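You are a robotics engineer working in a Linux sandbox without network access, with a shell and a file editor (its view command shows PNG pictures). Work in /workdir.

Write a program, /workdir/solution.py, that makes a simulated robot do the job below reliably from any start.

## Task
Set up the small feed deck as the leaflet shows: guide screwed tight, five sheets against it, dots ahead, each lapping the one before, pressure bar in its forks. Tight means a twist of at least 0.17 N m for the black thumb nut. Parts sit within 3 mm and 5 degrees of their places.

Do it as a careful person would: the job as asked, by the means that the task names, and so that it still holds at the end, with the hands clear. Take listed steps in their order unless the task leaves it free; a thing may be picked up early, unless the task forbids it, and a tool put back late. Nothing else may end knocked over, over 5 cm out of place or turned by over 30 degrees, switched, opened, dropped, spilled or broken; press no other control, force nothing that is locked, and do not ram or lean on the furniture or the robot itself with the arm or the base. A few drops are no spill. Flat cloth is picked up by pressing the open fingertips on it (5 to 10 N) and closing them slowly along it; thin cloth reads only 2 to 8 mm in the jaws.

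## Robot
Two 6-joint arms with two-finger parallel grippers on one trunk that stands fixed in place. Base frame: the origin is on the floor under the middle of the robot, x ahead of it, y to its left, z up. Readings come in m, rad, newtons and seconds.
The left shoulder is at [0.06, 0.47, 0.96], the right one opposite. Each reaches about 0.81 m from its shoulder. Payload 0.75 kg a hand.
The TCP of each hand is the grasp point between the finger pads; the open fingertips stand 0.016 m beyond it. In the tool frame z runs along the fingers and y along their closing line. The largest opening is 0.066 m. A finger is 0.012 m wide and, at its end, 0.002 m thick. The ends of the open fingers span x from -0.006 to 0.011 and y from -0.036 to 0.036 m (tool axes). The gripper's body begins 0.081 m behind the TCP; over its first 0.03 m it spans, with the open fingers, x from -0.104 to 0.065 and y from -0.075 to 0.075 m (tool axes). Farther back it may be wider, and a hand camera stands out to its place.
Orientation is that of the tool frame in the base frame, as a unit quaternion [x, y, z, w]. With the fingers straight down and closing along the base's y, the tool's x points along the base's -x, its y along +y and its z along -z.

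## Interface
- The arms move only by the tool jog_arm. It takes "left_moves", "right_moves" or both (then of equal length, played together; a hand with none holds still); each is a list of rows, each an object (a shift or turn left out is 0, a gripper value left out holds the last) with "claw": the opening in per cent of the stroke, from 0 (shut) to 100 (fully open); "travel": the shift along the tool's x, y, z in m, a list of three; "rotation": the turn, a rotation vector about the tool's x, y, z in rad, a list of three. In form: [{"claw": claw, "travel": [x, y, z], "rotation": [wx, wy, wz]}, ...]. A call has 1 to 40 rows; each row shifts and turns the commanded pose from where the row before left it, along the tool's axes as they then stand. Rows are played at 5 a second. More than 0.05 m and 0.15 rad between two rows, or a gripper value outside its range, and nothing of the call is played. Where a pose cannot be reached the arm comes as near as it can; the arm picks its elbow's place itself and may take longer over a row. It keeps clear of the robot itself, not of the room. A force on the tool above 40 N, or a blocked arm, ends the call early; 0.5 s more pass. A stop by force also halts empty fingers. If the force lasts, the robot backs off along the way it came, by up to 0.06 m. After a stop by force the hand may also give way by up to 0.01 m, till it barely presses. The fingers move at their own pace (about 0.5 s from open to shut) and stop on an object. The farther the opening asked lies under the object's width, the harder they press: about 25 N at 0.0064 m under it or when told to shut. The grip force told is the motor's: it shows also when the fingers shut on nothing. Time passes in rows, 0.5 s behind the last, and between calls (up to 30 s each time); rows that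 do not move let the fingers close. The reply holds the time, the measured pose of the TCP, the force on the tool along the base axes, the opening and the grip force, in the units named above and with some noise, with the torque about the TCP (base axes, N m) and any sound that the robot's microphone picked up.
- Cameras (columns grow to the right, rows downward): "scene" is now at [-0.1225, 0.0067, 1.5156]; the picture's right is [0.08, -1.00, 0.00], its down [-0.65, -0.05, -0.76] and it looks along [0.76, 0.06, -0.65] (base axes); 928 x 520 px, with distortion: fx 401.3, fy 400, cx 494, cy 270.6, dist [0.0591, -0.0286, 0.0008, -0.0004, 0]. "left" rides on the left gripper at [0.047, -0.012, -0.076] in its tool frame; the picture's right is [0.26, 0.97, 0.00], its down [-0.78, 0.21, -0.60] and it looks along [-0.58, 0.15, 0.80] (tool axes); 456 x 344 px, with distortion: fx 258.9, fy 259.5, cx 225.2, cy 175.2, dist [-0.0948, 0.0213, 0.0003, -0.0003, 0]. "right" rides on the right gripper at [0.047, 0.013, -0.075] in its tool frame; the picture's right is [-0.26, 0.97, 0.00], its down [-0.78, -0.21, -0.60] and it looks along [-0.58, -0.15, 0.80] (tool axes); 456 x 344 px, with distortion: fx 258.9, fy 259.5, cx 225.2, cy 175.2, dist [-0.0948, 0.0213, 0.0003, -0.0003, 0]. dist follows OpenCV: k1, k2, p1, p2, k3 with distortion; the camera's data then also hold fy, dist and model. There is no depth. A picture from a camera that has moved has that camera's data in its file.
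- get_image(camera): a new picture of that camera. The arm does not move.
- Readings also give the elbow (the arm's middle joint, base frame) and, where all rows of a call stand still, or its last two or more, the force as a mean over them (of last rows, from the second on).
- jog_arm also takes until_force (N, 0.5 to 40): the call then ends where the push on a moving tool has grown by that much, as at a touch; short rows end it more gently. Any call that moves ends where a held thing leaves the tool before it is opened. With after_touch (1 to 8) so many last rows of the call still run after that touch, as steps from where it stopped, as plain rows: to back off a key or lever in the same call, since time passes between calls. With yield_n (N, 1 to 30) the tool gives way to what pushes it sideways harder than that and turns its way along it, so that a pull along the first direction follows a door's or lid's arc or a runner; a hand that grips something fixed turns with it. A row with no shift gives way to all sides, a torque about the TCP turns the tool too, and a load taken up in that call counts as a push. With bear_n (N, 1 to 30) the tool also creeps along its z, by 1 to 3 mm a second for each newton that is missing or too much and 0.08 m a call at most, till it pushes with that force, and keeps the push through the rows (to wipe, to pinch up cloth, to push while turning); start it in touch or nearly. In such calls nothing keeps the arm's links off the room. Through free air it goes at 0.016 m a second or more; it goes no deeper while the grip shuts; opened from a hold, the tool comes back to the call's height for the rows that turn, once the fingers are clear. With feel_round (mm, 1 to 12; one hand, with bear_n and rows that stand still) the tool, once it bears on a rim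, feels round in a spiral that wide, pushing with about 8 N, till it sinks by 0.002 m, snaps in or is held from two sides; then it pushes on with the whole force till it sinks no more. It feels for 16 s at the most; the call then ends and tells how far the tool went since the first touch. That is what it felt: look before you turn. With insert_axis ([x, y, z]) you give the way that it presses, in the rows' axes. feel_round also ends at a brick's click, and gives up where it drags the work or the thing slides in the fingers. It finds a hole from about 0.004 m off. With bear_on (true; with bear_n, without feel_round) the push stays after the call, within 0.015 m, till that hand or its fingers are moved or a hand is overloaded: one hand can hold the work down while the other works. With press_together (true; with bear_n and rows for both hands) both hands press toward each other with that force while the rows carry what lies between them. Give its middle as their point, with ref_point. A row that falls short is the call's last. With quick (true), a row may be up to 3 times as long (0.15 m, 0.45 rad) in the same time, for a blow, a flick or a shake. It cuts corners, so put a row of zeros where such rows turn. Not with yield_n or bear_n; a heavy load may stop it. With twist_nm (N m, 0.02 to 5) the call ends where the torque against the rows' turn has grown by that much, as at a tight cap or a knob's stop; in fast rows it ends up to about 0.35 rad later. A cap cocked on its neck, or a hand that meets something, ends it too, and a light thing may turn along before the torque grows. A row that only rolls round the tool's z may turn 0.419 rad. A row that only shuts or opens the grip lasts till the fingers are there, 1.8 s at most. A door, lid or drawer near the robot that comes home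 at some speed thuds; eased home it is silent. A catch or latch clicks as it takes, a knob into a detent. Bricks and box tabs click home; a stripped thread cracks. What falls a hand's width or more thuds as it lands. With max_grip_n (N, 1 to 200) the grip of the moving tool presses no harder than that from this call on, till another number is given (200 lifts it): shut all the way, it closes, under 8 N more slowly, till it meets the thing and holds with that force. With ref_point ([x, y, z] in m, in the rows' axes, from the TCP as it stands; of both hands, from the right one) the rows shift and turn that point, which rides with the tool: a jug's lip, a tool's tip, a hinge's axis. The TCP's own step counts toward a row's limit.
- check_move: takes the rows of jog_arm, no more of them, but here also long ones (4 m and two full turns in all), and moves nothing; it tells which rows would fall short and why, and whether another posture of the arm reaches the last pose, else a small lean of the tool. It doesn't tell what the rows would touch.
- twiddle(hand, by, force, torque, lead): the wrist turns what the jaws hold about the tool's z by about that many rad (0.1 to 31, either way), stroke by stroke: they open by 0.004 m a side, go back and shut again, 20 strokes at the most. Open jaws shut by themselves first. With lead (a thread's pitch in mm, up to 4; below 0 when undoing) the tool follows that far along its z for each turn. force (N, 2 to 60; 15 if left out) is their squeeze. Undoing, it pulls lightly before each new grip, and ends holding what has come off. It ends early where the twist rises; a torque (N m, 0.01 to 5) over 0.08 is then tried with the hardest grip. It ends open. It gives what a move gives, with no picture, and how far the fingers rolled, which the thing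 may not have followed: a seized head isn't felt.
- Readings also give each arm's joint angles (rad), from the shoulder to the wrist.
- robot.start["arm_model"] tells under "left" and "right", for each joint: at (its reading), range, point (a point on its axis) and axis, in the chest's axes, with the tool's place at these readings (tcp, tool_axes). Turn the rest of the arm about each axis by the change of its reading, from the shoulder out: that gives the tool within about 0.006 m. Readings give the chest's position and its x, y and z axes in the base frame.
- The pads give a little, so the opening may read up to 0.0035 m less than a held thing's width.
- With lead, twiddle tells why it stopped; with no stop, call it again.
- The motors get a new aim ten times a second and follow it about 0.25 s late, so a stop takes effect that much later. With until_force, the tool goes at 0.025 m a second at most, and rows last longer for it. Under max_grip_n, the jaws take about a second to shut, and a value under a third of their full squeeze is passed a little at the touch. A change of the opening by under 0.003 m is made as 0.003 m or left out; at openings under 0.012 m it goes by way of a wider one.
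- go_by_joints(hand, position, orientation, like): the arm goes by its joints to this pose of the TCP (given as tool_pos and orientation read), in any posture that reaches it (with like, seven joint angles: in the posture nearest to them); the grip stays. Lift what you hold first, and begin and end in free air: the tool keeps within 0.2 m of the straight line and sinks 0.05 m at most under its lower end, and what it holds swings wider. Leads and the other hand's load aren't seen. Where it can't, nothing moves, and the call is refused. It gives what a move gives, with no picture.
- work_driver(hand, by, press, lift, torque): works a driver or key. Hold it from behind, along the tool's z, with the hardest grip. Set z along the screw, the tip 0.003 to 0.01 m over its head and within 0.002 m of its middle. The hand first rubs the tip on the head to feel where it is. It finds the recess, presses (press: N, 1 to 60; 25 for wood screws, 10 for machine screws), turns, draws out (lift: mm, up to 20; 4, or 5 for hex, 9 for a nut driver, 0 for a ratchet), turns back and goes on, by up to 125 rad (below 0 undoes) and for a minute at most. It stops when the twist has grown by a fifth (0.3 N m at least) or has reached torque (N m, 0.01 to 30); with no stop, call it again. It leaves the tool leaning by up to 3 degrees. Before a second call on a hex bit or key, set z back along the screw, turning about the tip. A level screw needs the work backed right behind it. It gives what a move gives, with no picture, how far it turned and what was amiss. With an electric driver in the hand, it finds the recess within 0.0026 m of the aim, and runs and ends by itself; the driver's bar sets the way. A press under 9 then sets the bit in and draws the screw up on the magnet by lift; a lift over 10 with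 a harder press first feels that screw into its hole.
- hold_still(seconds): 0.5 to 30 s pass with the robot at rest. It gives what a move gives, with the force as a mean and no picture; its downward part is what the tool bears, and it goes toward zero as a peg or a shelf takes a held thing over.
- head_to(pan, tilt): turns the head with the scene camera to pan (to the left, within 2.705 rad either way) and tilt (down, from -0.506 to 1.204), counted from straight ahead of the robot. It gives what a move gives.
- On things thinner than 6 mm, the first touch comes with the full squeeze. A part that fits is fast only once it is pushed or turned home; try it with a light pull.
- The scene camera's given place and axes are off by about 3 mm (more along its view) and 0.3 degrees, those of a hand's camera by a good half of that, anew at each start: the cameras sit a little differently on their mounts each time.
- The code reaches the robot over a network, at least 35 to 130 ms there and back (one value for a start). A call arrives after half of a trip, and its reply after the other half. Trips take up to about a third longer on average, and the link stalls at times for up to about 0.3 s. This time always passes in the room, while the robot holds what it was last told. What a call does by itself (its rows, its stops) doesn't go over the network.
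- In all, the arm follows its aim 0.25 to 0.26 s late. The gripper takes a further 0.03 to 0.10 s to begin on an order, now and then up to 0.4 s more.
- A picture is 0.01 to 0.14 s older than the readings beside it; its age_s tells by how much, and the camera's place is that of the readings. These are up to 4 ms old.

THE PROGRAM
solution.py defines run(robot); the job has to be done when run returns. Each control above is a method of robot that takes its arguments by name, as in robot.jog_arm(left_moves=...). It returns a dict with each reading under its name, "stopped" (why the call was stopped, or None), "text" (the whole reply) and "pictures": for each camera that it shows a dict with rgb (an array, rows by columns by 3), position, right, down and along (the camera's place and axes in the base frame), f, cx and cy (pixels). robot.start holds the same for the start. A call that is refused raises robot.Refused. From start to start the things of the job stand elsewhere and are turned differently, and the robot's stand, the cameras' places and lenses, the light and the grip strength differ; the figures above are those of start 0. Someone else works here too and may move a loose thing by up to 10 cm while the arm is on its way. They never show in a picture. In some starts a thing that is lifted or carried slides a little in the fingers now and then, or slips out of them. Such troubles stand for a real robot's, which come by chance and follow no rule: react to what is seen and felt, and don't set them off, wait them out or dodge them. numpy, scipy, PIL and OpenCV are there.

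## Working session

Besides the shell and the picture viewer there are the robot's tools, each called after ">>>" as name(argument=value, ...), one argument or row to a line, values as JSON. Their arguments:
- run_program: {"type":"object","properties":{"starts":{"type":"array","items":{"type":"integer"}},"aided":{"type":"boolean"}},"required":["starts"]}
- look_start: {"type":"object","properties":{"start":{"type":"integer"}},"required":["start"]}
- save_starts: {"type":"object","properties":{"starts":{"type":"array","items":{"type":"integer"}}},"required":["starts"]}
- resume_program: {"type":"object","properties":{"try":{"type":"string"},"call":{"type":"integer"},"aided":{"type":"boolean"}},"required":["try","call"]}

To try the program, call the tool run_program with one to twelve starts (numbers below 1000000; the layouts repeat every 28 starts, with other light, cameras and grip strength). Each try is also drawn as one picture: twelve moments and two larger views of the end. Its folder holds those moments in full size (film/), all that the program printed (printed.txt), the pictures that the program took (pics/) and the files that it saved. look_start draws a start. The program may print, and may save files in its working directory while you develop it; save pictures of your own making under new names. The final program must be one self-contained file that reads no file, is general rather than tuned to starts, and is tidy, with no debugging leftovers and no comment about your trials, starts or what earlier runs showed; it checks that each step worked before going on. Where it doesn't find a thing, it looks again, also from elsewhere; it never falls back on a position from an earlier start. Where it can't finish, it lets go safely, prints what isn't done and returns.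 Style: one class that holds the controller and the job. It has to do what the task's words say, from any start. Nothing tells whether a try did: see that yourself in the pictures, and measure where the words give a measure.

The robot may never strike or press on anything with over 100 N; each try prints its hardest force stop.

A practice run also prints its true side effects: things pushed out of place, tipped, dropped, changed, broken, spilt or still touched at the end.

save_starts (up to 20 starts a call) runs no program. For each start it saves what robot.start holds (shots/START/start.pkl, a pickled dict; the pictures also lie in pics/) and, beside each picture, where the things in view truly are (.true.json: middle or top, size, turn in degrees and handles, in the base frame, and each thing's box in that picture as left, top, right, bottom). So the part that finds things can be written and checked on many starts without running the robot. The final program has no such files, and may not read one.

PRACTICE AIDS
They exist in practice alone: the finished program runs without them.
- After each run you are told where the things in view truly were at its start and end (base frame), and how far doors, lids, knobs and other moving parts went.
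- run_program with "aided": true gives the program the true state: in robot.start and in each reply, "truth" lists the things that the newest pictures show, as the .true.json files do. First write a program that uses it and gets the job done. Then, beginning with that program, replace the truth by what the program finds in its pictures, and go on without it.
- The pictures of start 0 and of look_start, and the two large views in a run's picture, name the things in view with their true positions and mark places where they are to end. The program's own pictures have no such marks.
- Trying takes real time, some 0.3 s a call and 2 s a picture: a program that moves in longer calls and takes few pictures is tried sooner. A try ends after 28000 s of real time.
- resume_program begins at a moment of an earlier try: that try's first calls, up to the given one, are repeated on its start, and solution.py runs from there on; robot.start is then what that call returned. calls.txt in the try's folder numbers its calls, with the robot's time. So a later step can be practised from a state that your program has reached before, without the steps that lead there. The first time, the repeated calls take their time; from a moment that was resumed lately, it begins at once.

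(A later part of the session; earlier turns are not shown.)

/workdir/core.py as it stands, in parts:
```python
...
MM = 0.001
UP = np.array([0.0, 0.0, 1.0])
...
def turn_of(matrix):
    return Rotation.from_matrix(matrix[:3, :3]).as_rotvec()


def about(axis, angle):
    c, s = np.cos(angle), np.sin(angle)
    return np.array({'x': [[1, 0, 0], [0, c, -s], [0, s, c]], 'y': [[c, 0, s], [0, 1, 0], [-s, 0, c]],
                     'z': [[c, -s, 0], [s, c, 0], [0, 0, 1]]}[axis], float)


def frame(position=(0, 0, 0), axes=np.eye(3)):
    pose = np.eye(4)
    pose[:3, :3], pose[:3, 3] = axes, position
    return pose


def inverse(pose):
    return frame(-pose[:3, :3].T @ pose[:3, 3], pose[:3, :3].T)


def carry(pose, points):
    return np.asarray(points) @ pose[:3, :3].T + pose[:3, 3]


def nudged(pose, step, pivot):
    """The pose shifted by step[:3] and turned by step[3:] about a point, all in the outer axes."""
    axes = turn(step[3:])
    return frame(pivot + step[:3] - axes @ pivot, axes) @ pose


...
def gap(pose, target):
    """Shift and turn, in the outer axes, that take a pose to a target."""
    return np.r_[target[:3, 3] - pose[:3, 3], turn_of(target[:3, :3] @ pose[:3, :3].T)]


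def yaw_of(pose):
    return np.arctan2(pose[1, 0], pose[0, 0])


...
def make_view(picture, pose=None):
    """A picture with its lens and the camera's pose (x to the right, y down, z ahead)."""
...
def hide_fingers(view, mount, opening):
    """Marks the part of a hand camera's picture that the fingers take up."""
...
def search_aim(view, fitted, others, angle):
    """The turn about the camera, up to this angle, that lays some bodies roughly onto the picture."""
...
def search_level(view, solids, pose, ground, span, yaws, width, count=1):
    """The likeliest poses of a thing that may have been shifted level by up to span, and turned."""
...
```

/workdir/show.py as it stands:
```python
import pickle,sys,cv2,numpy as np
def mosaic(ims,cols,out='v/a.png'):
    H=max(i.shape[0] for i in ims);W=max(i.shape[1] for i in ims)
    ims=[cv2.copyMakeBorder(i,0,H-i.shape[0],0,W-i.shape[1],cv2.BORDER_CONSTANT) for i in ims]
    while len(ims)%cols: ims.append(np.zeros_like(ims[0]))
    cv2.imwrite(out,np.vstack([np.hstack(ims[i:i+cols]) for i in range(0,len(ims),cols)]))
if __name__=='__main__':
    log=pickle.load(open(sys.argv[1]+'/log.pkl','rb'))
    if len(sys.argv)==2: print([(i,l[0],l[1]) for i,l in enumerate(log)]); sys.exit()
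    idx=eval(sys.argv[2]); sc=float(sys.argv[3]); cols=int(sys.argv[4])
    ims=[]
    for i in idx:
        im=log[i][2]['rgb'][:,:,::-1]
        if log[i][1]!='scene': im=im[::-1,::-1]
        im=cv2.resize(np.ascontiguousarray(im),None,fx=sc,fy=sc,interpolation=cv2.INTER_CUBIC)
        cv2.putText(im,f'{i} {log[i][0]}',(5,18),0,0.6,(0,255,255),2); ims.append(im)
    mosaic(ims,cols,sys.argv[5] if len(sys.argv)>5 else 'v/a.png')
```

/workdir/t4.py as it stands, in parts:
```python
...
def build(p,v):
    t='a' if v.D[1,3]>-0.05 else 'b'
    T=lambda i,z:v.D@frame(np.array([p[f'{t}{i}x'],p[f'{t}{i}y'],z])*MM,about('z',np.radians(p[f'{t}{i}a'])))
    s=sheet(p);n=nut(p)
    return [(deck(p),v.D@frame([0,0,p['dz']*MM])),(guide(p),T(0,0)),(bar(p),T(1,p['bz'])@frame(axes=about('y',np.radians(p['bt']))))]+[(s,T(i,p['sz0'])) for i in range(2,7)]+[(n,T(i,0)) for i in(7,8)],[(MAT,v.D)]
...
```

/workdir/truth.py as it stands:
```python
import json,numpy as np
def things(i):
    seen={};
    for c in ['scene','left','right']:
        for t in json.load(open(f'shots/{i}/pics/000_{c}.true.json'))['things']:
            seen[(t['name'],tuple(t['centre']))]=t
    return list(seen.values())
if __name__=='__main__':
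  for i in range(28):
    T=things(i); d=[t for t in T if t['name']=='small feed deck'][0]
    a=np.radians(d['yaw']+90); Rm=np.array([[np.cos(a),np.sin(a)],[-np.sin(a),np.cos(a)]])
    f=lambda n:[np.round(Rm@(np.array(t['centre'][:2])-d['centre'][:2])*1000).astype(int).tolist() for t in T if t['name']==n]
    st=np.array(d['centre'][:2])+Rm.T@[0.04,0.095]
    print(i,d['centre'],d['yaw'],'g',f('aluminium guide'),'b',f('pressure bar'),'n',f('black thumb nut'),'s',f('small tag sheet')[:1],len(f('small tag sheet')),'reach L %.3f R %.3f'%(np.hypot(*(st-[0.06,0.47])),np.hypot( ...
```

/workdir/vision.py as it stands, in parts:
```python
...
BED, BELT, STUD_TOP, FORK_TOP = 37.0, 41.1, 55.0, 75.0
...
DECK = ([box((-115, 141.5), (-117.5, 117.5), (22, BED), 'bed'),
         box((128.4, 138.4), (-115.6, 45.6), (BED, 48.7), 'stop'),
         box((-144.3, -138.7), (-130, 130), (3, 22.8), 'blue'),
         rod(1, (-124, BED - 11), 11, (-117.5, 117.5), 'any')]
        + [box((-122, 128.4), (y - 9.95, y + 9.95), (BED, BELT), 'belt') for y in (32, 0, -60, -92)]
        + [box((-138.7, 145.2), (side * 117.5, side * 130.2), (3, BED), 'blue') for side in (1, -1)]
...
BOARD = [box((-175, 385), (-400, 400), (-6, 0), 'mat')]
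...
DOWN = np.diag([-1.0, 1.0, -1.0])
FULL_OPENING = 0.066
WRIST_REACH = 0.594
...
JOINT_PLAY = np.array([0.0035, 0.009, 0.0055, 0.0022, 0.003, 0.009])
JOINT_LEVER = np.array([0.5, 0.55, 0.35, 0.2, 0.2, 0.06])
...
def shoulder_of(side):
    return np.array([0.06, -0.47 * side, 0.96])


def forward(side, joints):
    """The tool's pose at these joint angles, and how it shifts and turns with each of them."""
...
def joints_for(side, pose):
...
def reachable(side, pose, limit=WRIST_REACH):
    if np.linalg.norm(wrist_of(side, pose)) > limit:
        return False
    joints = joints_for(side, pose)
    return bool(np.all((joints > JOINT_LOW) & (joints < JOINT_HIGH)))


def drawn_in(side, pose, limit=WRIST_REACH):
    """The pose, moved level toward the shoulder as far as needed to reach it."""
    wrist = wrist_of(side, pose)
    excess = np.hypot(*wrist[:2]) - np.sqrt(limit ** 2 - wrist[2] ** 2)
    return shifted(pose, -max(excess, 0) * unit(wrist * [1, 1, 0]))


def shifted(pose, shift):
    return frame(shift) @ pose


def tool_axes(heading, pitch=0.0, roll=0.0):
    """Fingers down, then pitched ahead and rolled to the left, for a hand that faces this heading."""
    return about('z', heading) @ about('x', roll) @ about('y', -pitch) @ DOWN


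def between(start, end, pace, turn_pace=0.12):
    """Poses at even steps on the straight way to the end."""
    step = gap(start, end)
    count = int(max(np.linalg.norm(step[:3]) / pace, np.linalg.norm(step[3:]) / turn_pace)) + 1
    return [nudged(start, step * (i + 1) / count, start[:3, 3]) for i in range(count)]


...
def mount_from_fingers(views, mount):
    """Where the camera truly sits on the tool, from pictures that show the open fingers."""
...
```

```bash
cd /workdir && python3 truth.py && ls runs runs/* | head -60 && cat shots/10/pics/000_scene.true.json | head -c 3500
```

```text
0 [0.544, -0.093, 0.774] -88.0 g [[-7, -195]] b [[22, -349]] n [[-46, -261], [47, -286]] s [[-63, 190]] 5 reach L 0.699 R 0.704 
1 [0.491, 0.003, 0.774] -89.0 g [[-3, -195]] b [[28, -349]] n [[69, -292], [139, -190]] s [[-66, 189]] 5 reach L 0.598 R 0.737 
2 [0.434, -0.05, 0.774] -90.0 g [[-5, -195]] b [[26, -349]] n [[-15, -291], [154, -225]] s [[-66, 190]] 5 reach L 0.593 R 0.661 
3 [0.527, -0.15, 0.774] -90.0 g [[-5, -195]] b [[25, -349]] n [[77, -260], [118, -270]] s [[-65, 190]] 5 reach L 0.730 R 0.655 
4 [0.451, -0.153, 0.774] -90.0 g [[-5, -195]] b [[25, -348]] n [[-159, -159], [-134, -309]] s [[-65, 190]] 5 reach L 0.682 R 0.596 
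5 [0.477, -0.043, 0.774] -90.0 g [[-4, -195]] b [[27, -349]] n [[82, -264], [-135, -284]] s [[-66, 190]] 5 reach L 0.619 R 0.694 
6 [0.394, -0.141, 0.774] -90.0 g [[-5, -195]] b [[26, -349]] n [[-142, -190], [101, -289]] s [[-66, 189]] 5 reach L 0.637 R 0.565 
7 [0.45, -0.098, 0.774] -90.0 g [[-5, -195]] b [[26, -349]] n [[-90, -292], [151, -256]] s [[-65, 189]] 5 reach L 0.639 R 0.635 
8 [0.402, 0.057, 0.774] -89.0 g [[-4, -195]] b [[26, -349]] n [[-123, -319], [88, -260]] s [[-65, 190]] 5 reach L 0.495 R 0.730 
9 [0.385, -0.095, 0.774] -89.0 g [[-3, -195]] b [[28, -349]] n [[19, -289], [-141, -197]] s [[-67, 189]] 5 reach L 0.594 R 0.595 
10 [0.377, -0.1, 0.774] -90.0 g [[-5, -195]] b [[25, -349]] n [[-144, -158], [135, -204]] s [[-65, 190]] 5 reach L 0.594 R 0.586 
11 [0.447, -0.047, 0.774] -90.0 g [[-5, -195]] b [[25, -348]] n [[-157, -180], [92, -293]] s [[-64, 190]] 5 reach L 0.600 R 0.671 
12 [0.575, -0.1, 0.774] -89.0 g [[-6, -195]] b [[23, -349]] n [[-155, -322], [-24, -296]] s [[-63, 190]] 5 reach L 0.729 R 0.723 
13 [0.453, 0.004, 0.774] -91.0 g [[-5, -195]] b [[26, -349]] n [[-120, -297], [99, -273]] s [[-66, 190]] 5 reach L 0.572 R 0.715 
14 [0.476, -0.095, 0.774] -90.0 g [[-6, -195]] b [[23, -349]] n [[113, -284], [52, -288]] s [[-64, 190]] 5 reach L 0.655 R 0.655 
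15 [0.377, 0.05, 0.774] -90.0 g [[-5, -195]] b [[25, -349]] n [[78, -263], [-164, -201]] s [[-65, 190]] 5 reach L 0.483 R 0.711 
16 [0.493, 0.051, 0.774] -89.0 g [[-3, -195]] b [[88, -349]] n [[98, -280], [146, -262]] s [[-67, 190]] 5 reach L 0.572 R 0.776 
17 [0.377, 0.0, 0.774] -90.0 g [[-5, -195]] b [[25, -349]] n [[94, -288], [141, -182]] s [[-65, 190]] 5 reach L 0.518 R 0.668 
18 [0.493, -0.145, 0.774] -90.0 g [[-5, -195]] b [[63, -350]] n [[40, -280], [112, -261]] s [[-64, 190]] 5 reach L 0.703 R 0.633 
19 [0.427, -0.05, 0.774] -90.0 g [[-5, -195]] b [[25, -349]] n [[78, -284], [157, -250]] s [[-65, 190]] 5 reach L 0.588 R 0.656 
20 [0.441, -0.044, 0.774] -91.0 g [[-5, -195]] b [[25, -349]] n [[-164, -313], [153, -227]] s [[-65, 190]] 5 reach L 0.596 R 0.670 
21 [0.482, 0.057, 0.774] -91.0 g [[-6, -195]] b [[25, -349]] n [[161, -287], [-98, -287]] s [[-65, 190]] 5 reach L 0.563 R 0.775 
22 [0.451, -0.041, 0.774] -92.0 g [[-4, -195]] b [[26, -348]] n [[-154, -307], [120, -256]] s [[-66, 190]] 5 reach L 0.602 R 0.679 
23 [0.527, -0.05, 0.774] -90.0 g [[-5, -195]] b [[25, -349]] n [[-158, -212], [-33, -278]] s [[-65, 190]] 5 reach L 0.662 R 0.723 
24 [0.379, -0.001, 0.774] -90.0 g [[-5, -195]] b [[24, -349]] n [[153, -282], [-132, -282]] s [[-65, 190]] 5 reach L 0.520 R 0.669 
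25 [0.377, 0.0, 0.774] -90.0 g [[-5, -195]] b [[25, -349]] n [[-148, -252], [156, -172]] s [[-65, 190]] 5 reach L 0.518 R 0.668 
26 [0.427, 0.0, 0.774] -90.0 g [[-7, -172]] b [[25, -349]] n [[161, -288], [-9, -266]] s [[-65, 190]] 5 reach L 0.553 R 0.696 
27 [0.475, -0.095, 0.774] -90.0 g [[-5, -195]] b [[24, -349]] n [[-114, -249], [50, -266]] s [[-65, 190]] 5 reach L 0.654 R 0.654 
runs:
002_start1
003_start2
005_start10
006_start17

runs/002_start1:
pics

runs/003_start2:
calls.txt
film
film.png
pics
printed.txt
solution.py

runs/005_start10:
calls.txt
film
film.png
log.pkl
pics
printed.txt
solution.py

runs/006_start17:
calls.txt
film
film.png
log.pkl
moves.pkl
pics
printed.txt
solution.py
{"time_s": 0.0, "things": [{"name": "small feed deck", "centre": [0.377, -0.1, 0.774], "size": [0.26, 0.29, 0.076], "yaw": -90.0, "tilt": 0, "foot_top_z": [0.736, 0.812], "box": [414, 225, 570, 374]}, {"name": "aluminium guide", "centre": [0.372, -0.295, 0.746], "size": [0.055, 0.22, 0.021], "yaw": -90.0, "tilt": 0, "foot_top_z": [0.736, 0.757], "box": [552, 240, 612, 334]}, {"name": "small tag sheet", "centre": [0.312, 0.09, 0.746], "size": [0.16, 0.054, 0.003], "yaw": 2.0, "tilt": 0, "foot_top_z": [0.745, 0.748], "box": [376, 302, 414, 382]}, {"name": "small tag sheet", "centre": [0.312, 0.174, 0.746], "size": [0.16, 0.054, 0.003], "yaw": -1.0, "tilt": 0, "foot_top_z": [0.745, 0.748], "box": [331, 310, 364, 391]}, {"name": "small tag sheet", "centre": [0.312, 0.258, 0.746], "size": [0.16, 0.054, 0.003], "yaw": 1.0, "tilt": 0, "foot_top_z": [0.745, 0.748], "box": [281, 316, 318, 401]}, {"name": "small tag sheet", "centre": [0.492, 0.148, 0.746], "size": [0.16, 0.054, 0.003], "yaw": -2.0, "tilt": 0, "foot_top_z": [0.745, 0.748], "box": [347, 241, 375, 304]}, {"name": "small tag sheet",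 "centre": [0.492, 0.232, 0.746], "size": [0.16, 0.054, 0.003], "yaw": 1.0, "tilt": 0, "foot_top_z": [0.745, 0.748], "box": [305, 246, 334, 311]}, {"name": "pressure bar", "centre": [0.402, -0.449, 0.758], "size": [0.244, 0.044, 0.044], "yaw": 0.0, "tilt": 3, "foot_top_z": [0.735, 0.781], "box": [623, 217, 672, 307]}, {"name": "black thumb nut", "centre": [0.233, -0.258, 0.743], "size": [0.025, 0.025, 0.014], "yaw": 98.0, "tilt": 0, "foot_top_z": [0.736, 0.75], "box": [577, 339, 590, 352]}, {"name": "black thumb nut", "centre": [0.512, -0.304, 0.743], "size": [0.025, 0.025, 0.014], "yaw": -109.0, "tilt": 0, "foot_top_z": [0.736, 0.75], "box": [559, 230, 570, 241]}, {"name": "feed deck board", "centre": [0.482, -0.1, 0.742], "size": [0.8, 0.56, 0.024], "yaw": -90.0, "tilt": 0, "foot_top_z": [0.73, 0.754], "box": [274, 159, 705, 408]}]}
```

View /workdir/start0/pics/000_scene.png

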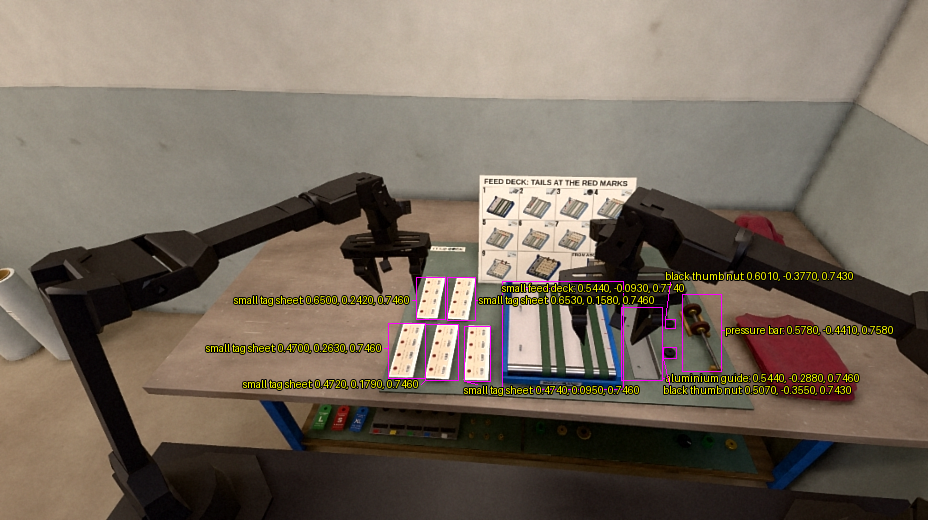

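```bash
cd /workdir && python3 show.py runs/005_start10 "[6,8,10,12,14,16,17,18,19]" 1.2 3
```

```text
(no output)
```

View /workdir/v/a.png

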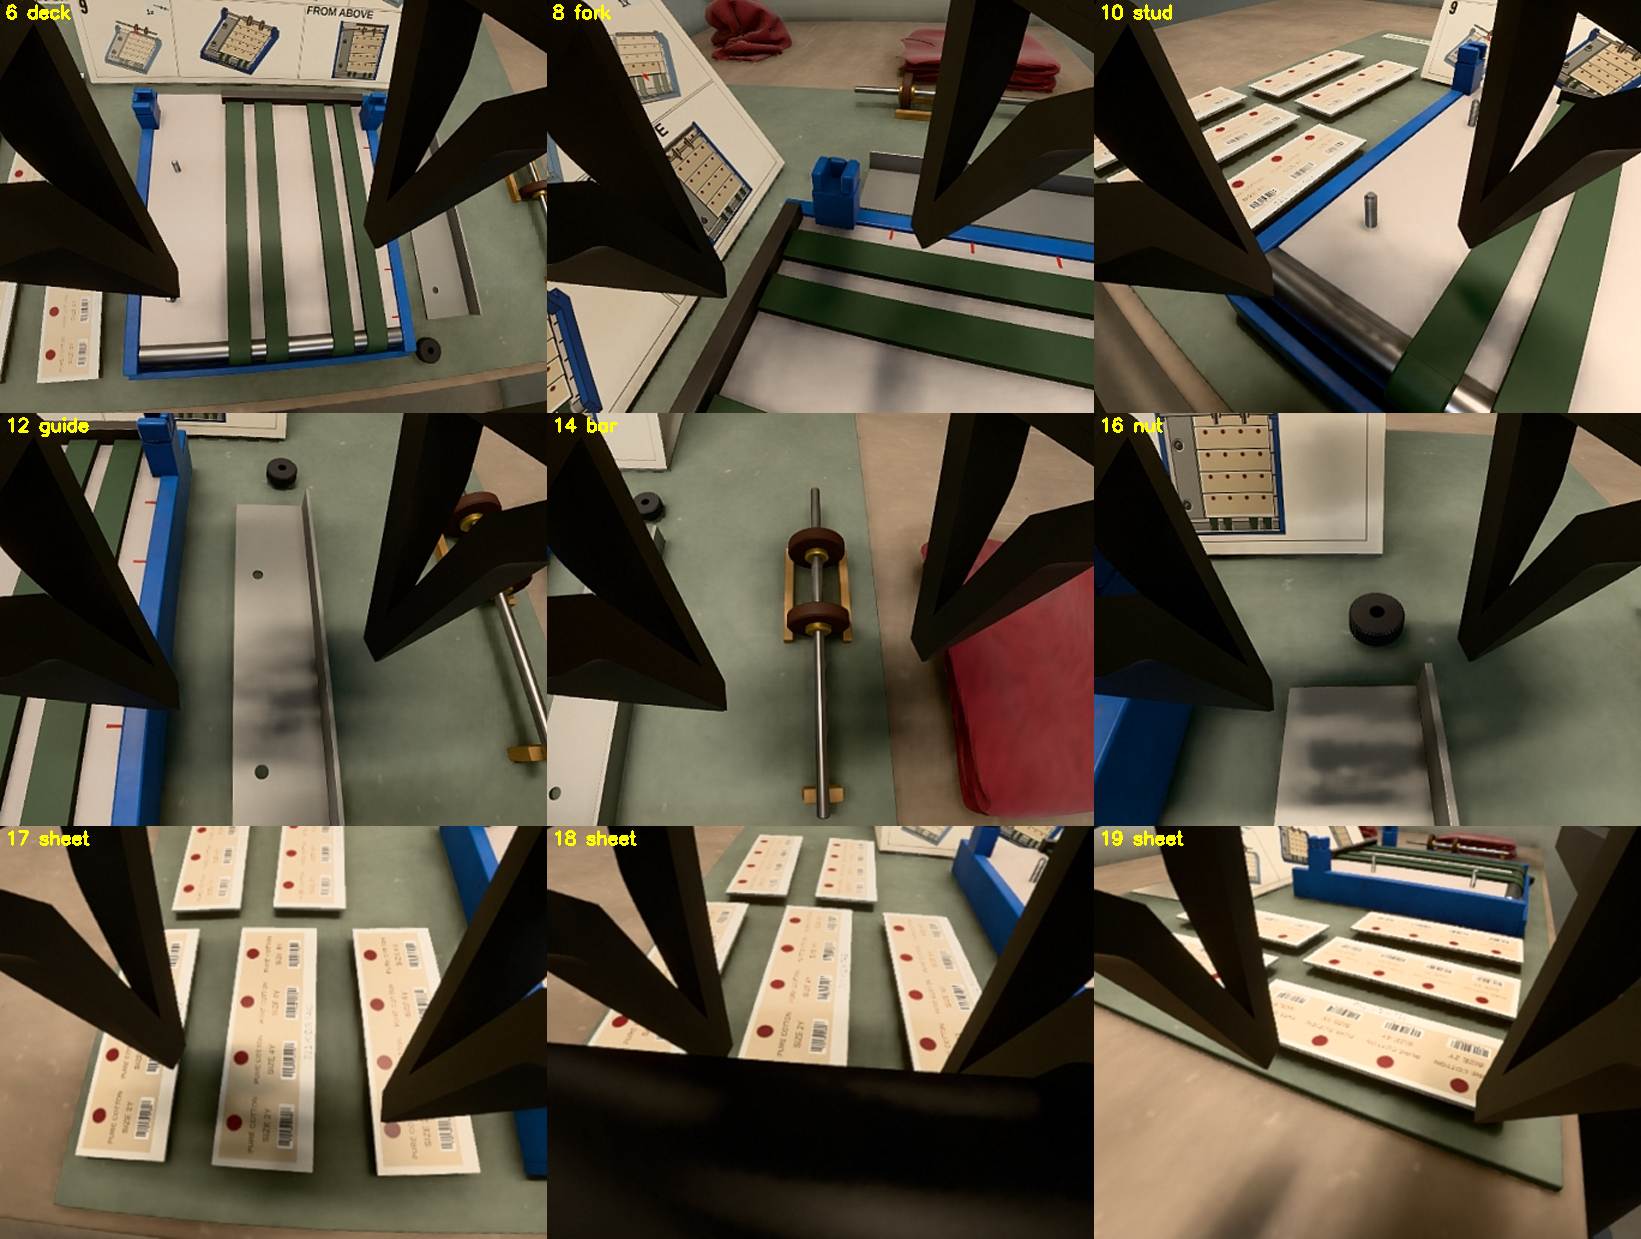

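```bash
cd /workdir && mkdir -p old && mv t[1-7].py ba.py models.py vis.py allba.pkl deckba.pkl hand17.pkl old/ 2>/dev/null; cat > job1.py <<'EOF'


# ---------------------------------------------------------------- what the readings miss

# The error of an arm: its joints' offsets, a shift and turn of its base, a shift of the tool,
# and a shift and turn that hold only near the present posture.
ERROR_SIZES = np.array([0.012, 0.015, 0.015, 0.05, 0.05, 0.05] + [0.007] * 3 + [0.005] * 3 + [0.001] * 3
                       + [0.0007] * 3 + [0.003] * 3)


def error_slopes(pose):
    """How the errors other than the joints' shift and turn the tool."""
    eye, zero = np.eye(3), np.zeros((3, 3))
    lever = np.cross(eye, pose[:3, 3] - [0.45, 0, 0.78]).T
    return np.block([[eye, lever, pose[:3, :3], eye, zero], [zero, eye, zero, zero, eye]])


def true_of(arm, read):
    pose, _ = forward(arm.side, joints_for(arm.side, read) + arm.error[:6])
    return nudged(pose, error_slopes(pose) @ arm.error[6:], pose[:3, 3])


def joints_to(arm, target):
    """The joint readings at which the tool truly stands at the target, or as near as it reaches."""
    pose = nudged(target, -error_slopes(target) @ arm.error[6:], target[:3, 3])
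    return joints_for(arm.side, drawn_in(arm.side, pose, WRIST_REACH + 0.005)) - arm.error[:6]


def spread_of(level, height, tilt, yaw):
    """Covariance of a pose from its likely errors in mm and degrees."""
    return np.diag(np.r_[np.array([level, level, height]) * MM, np.radians([tilt, tilt, yaw])] ** 2)


class Unfinished(Exception):
    """A step that cannot be completed."""


class FeedDeckJob:
    """Controls both arms and sets up the feed deck."""

    def __init__(self, robot):
        self.robot = robot
        self.arms = [self.new_arm('left', -1), self.new_arm('right', 1)]
        self.deck = None
        self.parts = []

    def new_arm(self, name, side):
        start = self.robot.start
        read = self.reading(start, name)
        mount = inverse(read) @ make_view(start['pictures'][name]).pose
        return SimpleNamespace(name=name, side=side, read=read, aim=read, tool=read, width=start[name + '_gripper_width'],
                               force=np.zeros(3), given_mount=mount, mount=mount, parked=False, held=None, grip=None,
                               error=np.zeros(len(ERROR_SIZES)), doubt=np.diag(ERROR_SIZES ** 2))

    # ------------------------------------------------------------ readings

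    @staticmethod
    def reading(reply, name):
        return frame(reply[name + '_tool_pos'], Rotation.from_quat(reply[name + '_orientation']).as_matrix())

    def note(self, arm, read):
        """Takes in a new reading of the tool's pose; what was known only of the old posture fades."""
        step = gap(arm.read, read)
        fade = np.ones(len(ERROR_SIZES))
        fade[-6:] = np.exp(-(np.linalg.norm(step[:3]) + 0.2 * np.linalg.norm(step[3:])) / 0.2)
        arm.error = arm.error * fade
        arm.doubt = arm.doubt * np.outer(fade, fade) + np.diag((1 - fade ** 2) * ERROR_SIZES ** 2)
        arm.read, arm.tool = read, true_of(arm, read)
        if arm.held:
            arm.held.pose = arm.tool @ inverse(arm.grip)

    def take_in(self, arm, reply):
        self.note(arm, self.reading(reply, arm.name))
        arm.width, arm.force = reply[arm.name + '_gripper_width'], np.array(reply[arm.name + '_wrist_force'])
        return reply

    # ------------------------------------------------------------ moving

    def play(self, arm, aims, **options):
        """Takes the commanded pose through these poses; a number among them is an opening."""
        rows = []
        for aim in aims:
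            if np.isscalar(aim):
                rows.append({'claw': float(np.clip(100 * aim / FULL_OPENING, 0, 100))})
                continue
            for pose in between(arm.aim, aim, 0.049, 0.148):
                step = inverse(arm.aim) @ pose
                rows.append({'travel': step[:3, 3].tolist(), 'rotation': turn_of(step).tolist()})
                arm.aim = pose
        for first in range(0, len(rows), 40):
            reply = self.take_in(arm, self.robot.jog_arm(**{arm.name + '_moves': rows[first:first + 40]}, **options))
            if reply['stopped']:
                arm.aim = arm.read
                break
        return reply

    def aims_for(self, arm, poses):
        """Commands for these true poses that lead each joint by the play that its friction gives it."""
        joints, aim = joints_for(arm.side, arm.read), joints_for(arm.side, arm.aim)
        aims = []
        for pose in poses:
            if not np.isscalar(pose):
                wanted = joints_to(arm, pose)
                moving = np.abs(wanted - joints) * JOINT_LEVER > 0.15 * MM
                aim = np.where(moving, wanted + np.sign(wanted - joints) * JOINT_PLAY, aim)
                joints = np.where(moving, wanted, joints)
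                pose = forward(arm.side, aim)[0]
            aims.append(pose)
        return aims

    def follow(self, arm, poses, **options):
        """Moves through free air, then takes the command to lie within the joints' play of the reading."""
        arm.parked = False
        reply = self.play(arm, self.aims_for(arm, poses), **options)
        joints = joints_for(arm.side, arm.read)
        lead = np.clip(joints_for(arm.side, arm.aim) - joints, -JOINT_PLAY, JOINT_PLAY)
        arm.aim = forward(arm.side, joints + lead)[0]
        return reply

    def go(self, arm, target, pace=0.035, **options):
        return self.follow(arm, between(arm.tool, target, pace), **options)

    def settle(self, arm, target, within=0.5 * MM, pace=0.02):
        """Goes to a pose and corrects what is left, till the tool stands there."""
        for _ in range(5):
            step = gap(arm.tool, target)
            if max(np.linalg.norm(step[:3]), 0.1 * np.linalg.norm(step[3:])) < within:
                return True
            self.go(arm, target, pace)
        return False

    def travel(self, arm, target):
        """Goes up, across and down to a pose, with the other arm out of the way."""
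        for other in self.arms:
            if other is not arm and not other.parked:
                self.park(other)
        self.cross(arm, target)

    def cross(self, arm, target):
        height = self.ground() + (0.135 if arm.held else 0.125)
        step = gap(arm.tool, target)
        if np.linalg.norm(step[:2]) < 0.015 and np.linalg.norm(step[3:]) < 0.15:
            height = 0
        stops = [shifted(pose, UP * max(height - pose[2, 3], 0)) for pose in (arm.tool, target)]
        if np.linalg.norm(step[3:]) > 2.0:
            middle = forward(arm.side, sum(joints_for(arm.side, pose) for pose in stops) / 2)[0]
            stops.insert(1, frame((stops[0][:3, 3] + stops[1][:3, 3]) / 2, middle[:3, :3]))
        stops = [arm.tool] + stops + [target]
        poses = [pose for start, end in zip(stops, stops[1:]) for pose in between(start, end, 0.035)]
        if self.follow(arm, poses)['stopped']:
            self.go(arm, shifted(arm.tool, 0.03 * UP))

    def park(self, arm):
        self.cross(arm, frame([0.3, -0.52 * arm.side, 1.08], DOWN))
        arm.parked = True

    def ground(self):
        return TABLE_HEIGHT if self.deck is None else self.deck[2, 3]

    # ------------------------------------------------------------ looking

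    def look(self, arm):
        """A picture from the hand's camera, with the pose that this camera truly has."""
        view = make_view(self.robot.get_image(camera=arm.name)['pictures'][arm.name])
        self.note(arm, view.pose @ inverse(arm.given_mount))
        view.pose = arm.tool @ arm.mount
        hide_fingers(view, arm.mount, arm.width)
        return view

    def bodies(self, but=None):
        return [(BOARD, self.deck)] + [(part.solids, part.pose) for part in self.parts if part is not but]

    def locate_hand(self, arm, view):
        """Corrects the arm's errors by how the deck lies in a picture of its camera."""
        pivot, deck = arm.tool[:3, 3], [(DECK, self.deck)]
        slopes = np.c_[forward(arm.side, joints_for(arm.side, arm.tool))[1], error_slopes(arm.tool)]
        spread = slopes @ arm.doubt @ slopes.T
        angle = np.sqrt(np.trace(spread[3:, 3:]))
        step, reaches = np.zeros(6), (7, 4, 2.5, 2)
        if angle > 0.015:
            aim = search_aim(view, deck, self.bodies(), min(3 * angle, 0.15))
            step, reaches = np.r_[np.cross(aim, pivot - view.pose[:3, 3]), aim], (12, 10, 8, 6, 4, 2.5, 2)
        fit = fit_edges(view, deck, self.bodies(), pivot, spread, reaches, step=step, along=True)
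        if fit.share < 0.45 or fit.count < 40:
            return False
        gain = arm.doubt @ slopes.T @ np.linalg.inv(spread)
        wanted, before = inverse(nudged(np.eye(4), fit.step, pivot)) @ arm.tool, arm.error
        for _ in range(3):
            arm.error = before + gain @ (gap(true_of(arm, arm.read), wanted) + slopes @ (arm.error - before))
        arm.doubt = arm.doubt - gain @ (spread - fit.spread) @ gain.T
        self.note(arm, arm.read)
        view.pose = arm.tool @ arm.mount
        return True

    def viewpoint(self, arm, point, height, swing=0.0, pitch=0.0, roll=0.0):
        """A pose with the tool this high over the board from which the hand's camera sees a point."""
        way = point - shoulder_of(arm.side)
        axes = tool_axes(np.arctan2(way[1], way[0]) + swing, pitch, roll)
        along, offset = axes @ arm.mount[:3, 2], axes @ arm.mount[:3, 3]
        eye = point + along * (self.ground() + height + offset[2] - point[2]) / along[2]
        pose = drawn_in(arm.side, frame(eye - offset, axes), WRIST_REACH - 0.01)
        return shifted(pose, UP * max(PLATE_TOP + 0.05 - pose[2, 3], 0) * (pose[0, 3] < PLATE_FRONT + 0.13))

    def calibrate(self, arm):
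        """Learns where the camera sits on the hand, and how the arm's readings err, from views of the deck."""
        shots, mounts = [], [arm.given_mount]
        middle = carry(self.deck, [0.01, 0, BED * MM])
        for height, swing, pitch, roll in ((0.2, 0, 0, 0), (0.14, 0.5, 0.3, 0), (0.16, -0.5, -0.1, 0.15), (0.14, 0, 0.2, -0.25)):
            self.travel(arm, self.viewpoint(arm, middle, height, swing * arm.side, pitch, roll * arm.side))
            self.take_in(arm, self.robot.hold_still(seconds=0.5))
            shots.append(make_view(self.robot.get_image(camera=arm.name)['pictures'][arm.name]))
            mounts.append(inverse(arm.read) @ shots[-1].pose)
        arm.given_mount = nudged(mounts[0], np.mean([gap(mounts[0], mount) for mount in mounts], 0), mounts[0][:3, 3])
        arm.mount = mount_from_fingers(shots, arm.given_mount)
        seen = 0
        for view in shots:
            self.note(arm, view.pose @ inverse(arm.given_mount))
            view.pose = arm.tool @ arm.mount
            hide_fingers(view, arm.mount, arm.width)
            seen += self.locate_hand(arm, view)
        return seen >= 3

    def overview(self, pan=0.0, tilt=0.95):
        """A picture from the head with both arms out of the way."""
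        for arm in self.arms:
            if not arm.parked:
                self.park(arm)
        self.robot.head_to(pan=pan, tilt=tilt)
        return make_view(self.robot.get_image(camera='scene')['pictures']['scene'])

    def find_deck(self, view):
        guess = frame([0.48, 0, TABLE_HEIGHT])
        best = None
        for pose in search_level(view, DECK, guess, [], (0.2, 0.3), np.radians([0, -5, 5, -10, 10]), 2.0, 3):
            fit = fit_edges(view, [(DECK, pose)], [(BOARD, pose)], pose[:3, 3], spread_of(20, 15, 0.2, 4),
                            (5, 4, 3, 2, 2), 6 * MM, along=True)
            if fit.share > 0.45 and (best is None or fit.count > best[0]):
                best = fit.count, nudged(pose, fit.step, pose[:3, 3])
        if best:
            self.deck = frame(best[1][:3, 3], about('z', yaw_of(best[1])))
        return bool(best)
EOF
cat >> shapes.py <<'EOF'

# The room: about how high the board lies, and the plate that the arms stand on (base frame, m).
TABLE_HEIGHT = 0.74
PLATE_FRONT, PLATE_TOP = 0.185, 0.835
EOF
cat > devlib.py <<'EOF'


# ================================================================ development only
import pickle, time, copy, traceback, os
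np.set_printoptions(suppress=True, precision=2, linewidth=200)
LOG = []      # pictures
STATE = {'calls': 0}


def mm(pose):
    return np.r_[pose[:3, 3] * 1000, np.degrees(turn_of(pose))]


def gmm(a, b):
    g = gap(a, b)
    return np.r_[g[:3] * 1000, np.degrees(g[3:])]


class Spy:
    def __init__(self, robot):
        self._r = robot
        self.start = robot.start
        self.Refused = robot.Refused
        self.last = robot.start
        self.truth = robot.start.get('truth')

    def __getattr__(self, name):
        f = getattr(self._r, name)

        def call(**kw):
            r = f(**kw)
            STATE['calls'] += 1
            if 'truth' in r:
                self.truth = r['truth']
            if name == 'get_image':
                LOG.append(dict(call=STATE['calls'], cam=kw['camera'], picture=r['pictures'][kw['camera']], truth=r.get('truth'), fits=[],
                                last={k: v for k, v in self.last.items() if k not in ('pictures', 'truth', 'text')}))
            else:
                self.last = r
                if r.get('stopped'):
                    print('   [%d] %s stopped: %s' % (STATE['calls'], name, r['stopped']))
                if 'sound' in r and r['sound']:
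                    print('   [%d] sound: %s' % (STATE['calls'], r['sound']))
            return r
        return call


_fit_edges = fit_edges


def fit_edges(view, fitted, others, pivot, spread, *a, **k):
    r = _fit_edges(view, fitted, others, pivot, spread, *a, **k)
    for i in range(len(LOG) - 1, max(-1, len(LOG) - 8), -1):
        e = LOG[i]
        if e['picture']['rgb'].shape == view.rgb.shape and np.array_equal(e['picture']['rgb'][::40, ::40], view.rgb[::40, ::40]):
            name = next((n for n in ('DECK', 'GUIDE', 'NUT', 'SHEET', 'BAR') if len(globals()[n]) == len(fitted[0][0]) and np.allclose(globals()[n][0].high, fitted[0][0][0].high)), '?')
            e['fits'].append(dict(name=name, pose=view.pose.copy(), hidden=view.hidden, fitted=copy.deepcopy([p for _, p in fitted]), step=r.step, share=r.share, count=r.count,
                                  pivot=np.array(pivot), spread=spread,
                                  px=(r.edges.pixels + r.edges.normals * (r.offsets - r.misses)[:, None]) if hasattr(r, 'edges') else np.zeros((0, 2)), good=getattr(r, 'good', [])))
            if STATE.get('verbose', True):
                print('      pic %d %s fit %s share %.2f n %d rms %.2f step %s sd %s' % (i, e['cam'], name, r.share, r.count, r.rms, np.r_[r.step[:3] * 1000, np.degrees(r.step[3:])],
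                      np.sqrt(np.diag(r.spread)) * np.r_[[1000] * 3, [57.3] * 3]))
            break
    return r


def checkpoint(job, name):
    state = {k: v for k, v in vars(job).items() if k != 'robot'}
    pickle.dump((STATE['calls'], state), open('ck_%s.pkl' % name, 'wb'))
    print('== checkpoint %s at call %d, t %.0f' % (name, STATE['calls'], job.robot.last['time_s']))


def restore(cls, robot, path):
    job = cls.__new__(cls)
    STATE['calls'], state = pickle.load(open(path, 'rb'))
    vars(job).update(state)
    job.robot = robot
    return job


def truth_of(job, name, near=None):
    T = [t for t in (job.robot.truth or []) if name in t['name']]
    if near is not None:
        T.sort(key=lambda t: np.linalg.norm(np.array(t['centre']) - near))
    return T


def run(robot):
    spy = Spy(robot)
    t0 = time.process_time()
    try:
        dev_run(spy)
    except Exception:
        traceback.print_exc()
        print(traceback.format_exc()[-1500:])
    finally:
        pickle.dump(LOG, open('log.pkl', 'wb'))
        print('calls %d pictures %d cpu %.0f t %.0f' % (STATE['calls'], len(LOG), time.process_time() - t0, spy.last['time_s']))
EOF
cat > build.sh <<'EOF'
#!/bin/sh
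# usage: build.sh exp.py  (dev build)   |   build.sh (final build)
cd /workdir
cat core.py shapes.py arm.py job[0-9].py > vision.py
if [ -n "$1" ]; then cat vision.py devlib.py "$@" > solution.py; else cat vision.py main.py > solution.py; fi
python3 -c "import ast;ast.parse(open('solution.py').read())" && wc -l solution.py
EOF
chmod +x build.sh
cat > e1.py <<'EOF'


def dev_run(robot):
    job = FeedDeckJob(robot)
    view = job.overview()
    print('deck', job.find_deck(view), mm(job.deck), truth_of(job, 'small feed deck'))
    for arm in job.arms:
        print(arm.name, job.calibrate(arm))
        print(' error', arm.error * 1000, '\n sd', np.sqrt(np.diag(arm.doubt)) * 1000, '\n mount', mm(arm.given_mount), gmm(arm.given_mount, arm.mount))
    checkpoint(job, 'cal')
    arm = job.arms[1]
    for p, h, pitch in (([0, -0.03, 0.09], 0, 0.3), ([0.0, -0.03, 0.075], 0, 0.3), ([-0.05, 0.05, 0.08], 0.5, 0.5), ([-0.05, 0.052, 0.08], 0.5, 0.5), ([-0.048, 0.052, 0.078], 0.5, 0.5)):
        target = job.deck @ frame(p, tool_axes(h, pitch))
        if not reachable(arm.side, target):
            continue
        job.travel(arm, target)
        for i in range(4):
            print('   left', gmm(arm.tool, target))
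            job.go(arm, target)
        job.locate_hand(arm, job.look(arm))
EOF
cat > lg.py <<'EOF'
"""python3 lg.py RUN "[idx]" scale cols [nofit]: mosaic of logged pictures with fits"""
import pickle,sys,cv2,numpy as np,glob
from show import mosaic
def load(run):
    d=glob.glob('runs/%s*'%run)[0]
    return pickle.load(open(d+'/log.pkl','rb'))
def render(e,sc,fits=True,txt=''):
    im=cv2.resize(np.ascontiguousarray(e['picture']['rgb'][:,:,::-1]),None,fx=sc,fy=sc,interpolation=cv2.INTER_CUBIC)
    if fits:
        for f in e['fits']:
            for u,g in zip(f['px'],f['good']):
                cv2.circle(im,tuple(int(a*16) for a in (u+0.5)*sc-0.5),12,(0,255,0) if g else (0,0,255),-1,cv2.LINE_AA,4)
    if e['cam']!='scene': im=np.ascontiguousarray(im[::-1,::-1])
    cv2.putText(im,txt,(5,18),0,0.6,(0,255,255),2)
    return im
if __name__=='__main__':
    log=load(sys.argv[1])
    if len(sys.argv)==2: print([(i,l['call'],l['cam'][0],''.join(f['name'][0] for f in l['fits'])) for i,l in enumerate(log)]); sys.exit()
    idx=eval(sys.argv[2]); sc=float(sys.argv[3]); cols=int(sys.argv[4])
    mosaic([render(log[i],sc if log[i]['cam']!='scene' or len(idx)==1 else sc/2,len(sys.argv)<6,'%d c%d %s'%(i%len(log),log[i]['call'],log[i]['cam'])) for i in idx],cols)
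EOF
./build.sh e1.py
```

```text
897 solution.py
```

>>> run_program(
  starts=[10],
  aided=true,
)

```text
start 10: the program ran to its end; ended at 76 s after 59 calls; force stops 0; side effects: none; picture: runs/007_start10/film.png
truly, at the start (base frame, m): small feed deck middle [0.377, -0.1, 0.774], turned -90.0 degrees; aluminium guide middle [0.372, -0.295, 0.746], turned -90.0 degrees; small tag sheet middle [0.312, 0.09, 0.746], turned 2.0 degrees; small tag sheet middle [0.312, 0.174, 0.746], turned -1.0 degrees; small tag sheet middle [0.312, 0.258, 0.746], turned 1.0 degrees; small tag sheet middle [0.492, 0.148, 0.746], turned -2.0 degrees; small tag sheet middle [0.492, 0.232, 0.746], turned 1.0 degrees; pressure bar middle [0.402, -0.449, 0.758], turned 0.0 degrees; black thumb nut middle [0.233, -0.258, 0.743], turned 98.0 degrees; black thumb nut middle [0.512, -0.304, 0.743], turned -109.0 degrees; feed deck board middle [0.482, -0.1, 0.742], turned -90.0 degrees
truly, at the end (base frame, m): small feed deck middle [0.377, -0.1, 0.774], turned -90.0 degrees; aluminium guide middle [0.372, -0.295, 0.746], turned -90.0 degrees; small tag sheet middle [0.312, 0.09, 0.746], turned 2.0 degrees; small tag sheet middle [0.312, 0.174, 0.746], turned -1.0 degrees; small tag sheet middle [0.312, 0.258, 0.746], turned 1.0 degrees; small tag sheet middle [0.492, 0.148, 0.746], turned -2.0 degrees; small tag sheet middle [0.492, 0.232, 0.746], turned 1.0 degrees; pressure bar middle [0.402, -0.449, 0.758], turned 0.0 degrees; black thumb nut middle [0.233, -0.258, 0.743], turned 98.0 degrees; black thumb nut middle [0.512, -0.304, 0.743], turned -109.0 degrees; feed deck board middle [0.482, -0.1, 0.742], turned -90.0 degrees; feed deck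 leaflet middle [0.658, -0.1, 0.869], turned -90.0 degrees
2 rms 0.30 step [-4.17 -4.86 -1.84  0.39  2.79 -0.92] sd [0.97 0.66 0.68 0.22 0.22 0.09]
      pic 6 right fit DECK share 0.91 n 1497 rms 0.34 step [ 1.22 -1.23  1.29  0.07 -0.32 -0.1 ] sd [0.4  0.21 0.35 0.1  0.12 0.09]
      pic 7 right fit DECK share 0.94 n 1401 rms 0.41 step [ 0.77 -0.06  0.21  0.1  -0.03 -0.01] sd [0.38 0.31 0.23 0.12 0.11 0.06]
      pic 8 right fit DECK share 0.90 n 1502 rms 0.33 step [-0.16 -0.22 -0.33 -0.14 -0.03 -0.11] sd [0.35 0.32 0.37 0.13 0.13 0.07]
right True
 error [ 13.62  -2.66  -1.74 -53.43 -16.7   19.93  -3.17   5.29   0.04   2.31   2.69   0.55   0.19  -0.04   0.1    0.12   0.09   0.07   0.41   0.27   0.56] 
 sd [6.19 6.69 7.1  2.83 4.92 6.01 2.72 2.62 3.05 3.5  3.36 4.48 0.72 0.75 0.92 0.59 0.57 0.54 2.62 2.45 2.47] 
 mount [ 47.45  12.27 -75.9  -25.72 -33.34 100.73] [ 0.32  0.31 -2.1   0.    0.    0.  ]
== checkpoint cal at call 29, t 48
   left [ 1.9  -3.45 -0.06 -0.41 -0.16  0.18]
   left [ 0.66  0.2   1.25  0.12 -0.05 -0.22]
   left [ 0.31  1.4   1.35  0.5  -0.04 -0.39]
   left [-1.02  0.7   0.84 -0.22  0.07  0.43]
      pic 9 right fit DECK share 0.93 n 745 rms 0.38 step [ 0.37 -0.22  0.36  0.16 -0.03  0.04] sd [0.27 0.16 0.14 0.11 0.09 0.07]
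   left [ 0.49  0.13 -2.52 -0.46 -0.02  0.44]
   left [ 1.31  2.19  2.93  0.55 -0.37 -0.11]
   left [ 0.68 -1.15  1.47  0.19 -0.01 -0.16]
   left [ 1.08 -1.61  2.58 -0.31  0.07 -0.02]
      pic 10 right fit DECK share 0.95 n 716 rms 0.43 step [ 0.22 -0.07  0.25  0.04 -0.   -0.  ] sd [0.24 0.11 0.12 0.09 0.07 0.06]
   left [-3.03 -0.9  -4.71 -0.22  0.26  0.51]
   left [-1.64  0.28  0.37 -0.03 -0.04  0.01]
   left [-2.15  2.51  1.39  0.22  0.14  0.19]
   left [ 1.66  0.92  1.77  0.46  0.09 -0.22]
      pic 11 right fit DECK share 0.83 n 463 rms 0.40 step [ 0.07  0.2  -0.09 -0.18 -0.05  0.02] sd [0.16 0.11 0.11 0.09 0.08 0.06]
   left [ 0.32  0.56 -0.88 -0.18  0.05  0.17]
   left [ 0.3  -0.29 -1.28 -0.13 -0.05 -0.28]
   left [ 0.24  0.38  0.22  0.1  -0.12  0.25]
   left [-0.25  0.07 -0.19  0.07 -0.01  0.26]
      pic 12 right fit DECK share 0.85 n 483 rms 0.36 step [ 0.1   0.08 -0.19 -0.03 -0.   -0.  ] sd [0.15 0.1  0.11 0.07 0.07 0.05]
   left [-0.09 -0.59 -1.05 -0.3   0.15 -0.45]
   left [-0.07  1.06  0.97  0.24  0.16 -0.19]
   left [ 0.03  1.51  0.76  0.55  0.03 -0.24]
   left [-0.01 -0.58 -0.66  0.01 -0.01 -0.02]
      pic 13 right fit DECK share 0.84 n 475 rms 0.35 step [-0.03 -0.16 -0.11 -0.06  0.01 -0.  ] sd [0.14 0.09 0.1  0.07 0.07 0.05]
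calls 59 pictures 14 cpu 8 t 76
```

```bash
cd /workdir && head -c 1800 runs/007_start10/printed.txt; cat > e2.py <<'EOF'


def dev_run(robot):
    job = restore(FeedDeckJob, robot, '/workdir/runs/007_start10/ck_cal.pkl')
    arm = job.arms[1]
    target = job.deck @ frame([-0.05, 0.05, 0.1], tool_axes(0.5, 0.5))
    job.travel(arm, target)
    q0 = joints_for(1, arm.aim)
    rec = []
    for j in range(6):
        d = JOINT_PLAY[j]
        print('joint', j)
        for k in (3, 3.3, 3.6, 3.9, 3.9, 3.0, 2.5, 2.0, 1.5, 1.0, 0.5, 0.25, 0, 1, 2, 3, 0):
            q = q0.copy(); q[j] += k * d
            job.play(arm, [forward(1, q)[0]])
            a = joints_for(1, arm.read) - q0
            rec.append((j, k * d, a))
            print('  %6.1f' % (k * d * 1000), np.round(a * 1000, 1))
EOF
./build.sh e2.py
```

```text
      pic 0 scene fit DECK share 0.85 n 1229 rms 0.30 step [-0.68 -2.33 -3.53  0.01 -0.01 -0.02] sd [1.08 0.31 1.39 0.18 0.17 0.13]
      pic 0 scene fit DECK share 0.70 n 1017 rms 0.32 step [13.16 -2.39 -3.89 -0.    0.01 -0.01] sd [1.3  0.34 1.52 0.19 0.18 0.13]
      pic 0 scene fit DECK share 0.69 n 1000 rms 0.32 step [-9.08 -2.21 -2.81  0.01 -0.05 -0.01] sd [1.21 0.32 1.45 0.19 0.18 0.14]
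deck True [378.85 -98.01 736.47   0.     0.    -0.02] [{'name': 'small feed deck', 'centre': [0.377, -0.1, 0.774], 'size': [0.26, 0.29, 0.076], 'yaw': -90.0, 'tilt': 0, 'foot_top_z': [0.736, 0.812]}]
      pic 1 left fit DECK share 0.88 n 1421 rms 0.30 step [-0.42  3.43 -0.2   1.29  1.07  0.46] sd [0.84 0.51 0.79 0.2  0.2  0.11]
      pic 2 left fit DECK share 0.90 n 1508 rms 0.33 step [ 0.07  0.39 -0.54 -0.11 -0.1  -0.07] sd [0.47 0.22 0.37 0.09 0.11 0.1 ]
      pic 3 left fit DECK share 0.90 n 1373 rms 0.34 step [ 0.1  -0.48 -0.07 -0.04  0.01  0.04] sd [0.5  0.33 0.35 0.13 0.13 0.08]
      pic 4 left fit DECK share 0.92 n 1520 rms 0.29 step [-0.45  0.39 -0.07  0.08  0.03  0.02] sd [0.35 0.29 0.42 0.12 0.11 0.08]
left True
 error [  4.05   0.3   -2.94  -7.38 -24.    -1.25  -1.48   1.62   0.21  -0.2   -0.13  -0.67  -0.15   0.2    0.21   0.25  -0.13   0.    -0.53  -0.27  -0.56] 
 sd [5.96 7.35 7.47 2.92 4.99 5.76 3.16 2.47 3.4  3.88 3.31 4.52 0.71 0.81 0.9  0.58 0.55 0.56 2.54 2.32 2.43] 
 mount [ 47.52 -12.25 -76.01 -31.17 -23.95  72.35] [-1.18  0.32  3.93  0.    0.    0.  ]
      pic 5 right fit DECK share 0.87 n 1412 rms 0.30 step [-4.17 -4.86 -1.84  0.39  2.79 -0.92] sd [0.97 0.66 0.68 0.22 0.22 0.09]
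      pic 6 right fit DECK share 0.91 n 1497 rms 0.34 step [ 1.22 -1.23  1.29  0.07 -0.32 -0.1 ] sd [0.4  0.21 0.35 0.1  0.12 0.09]
      pic 7 right fit DECK share 0.94 n 1401 rms895 solution.py
```

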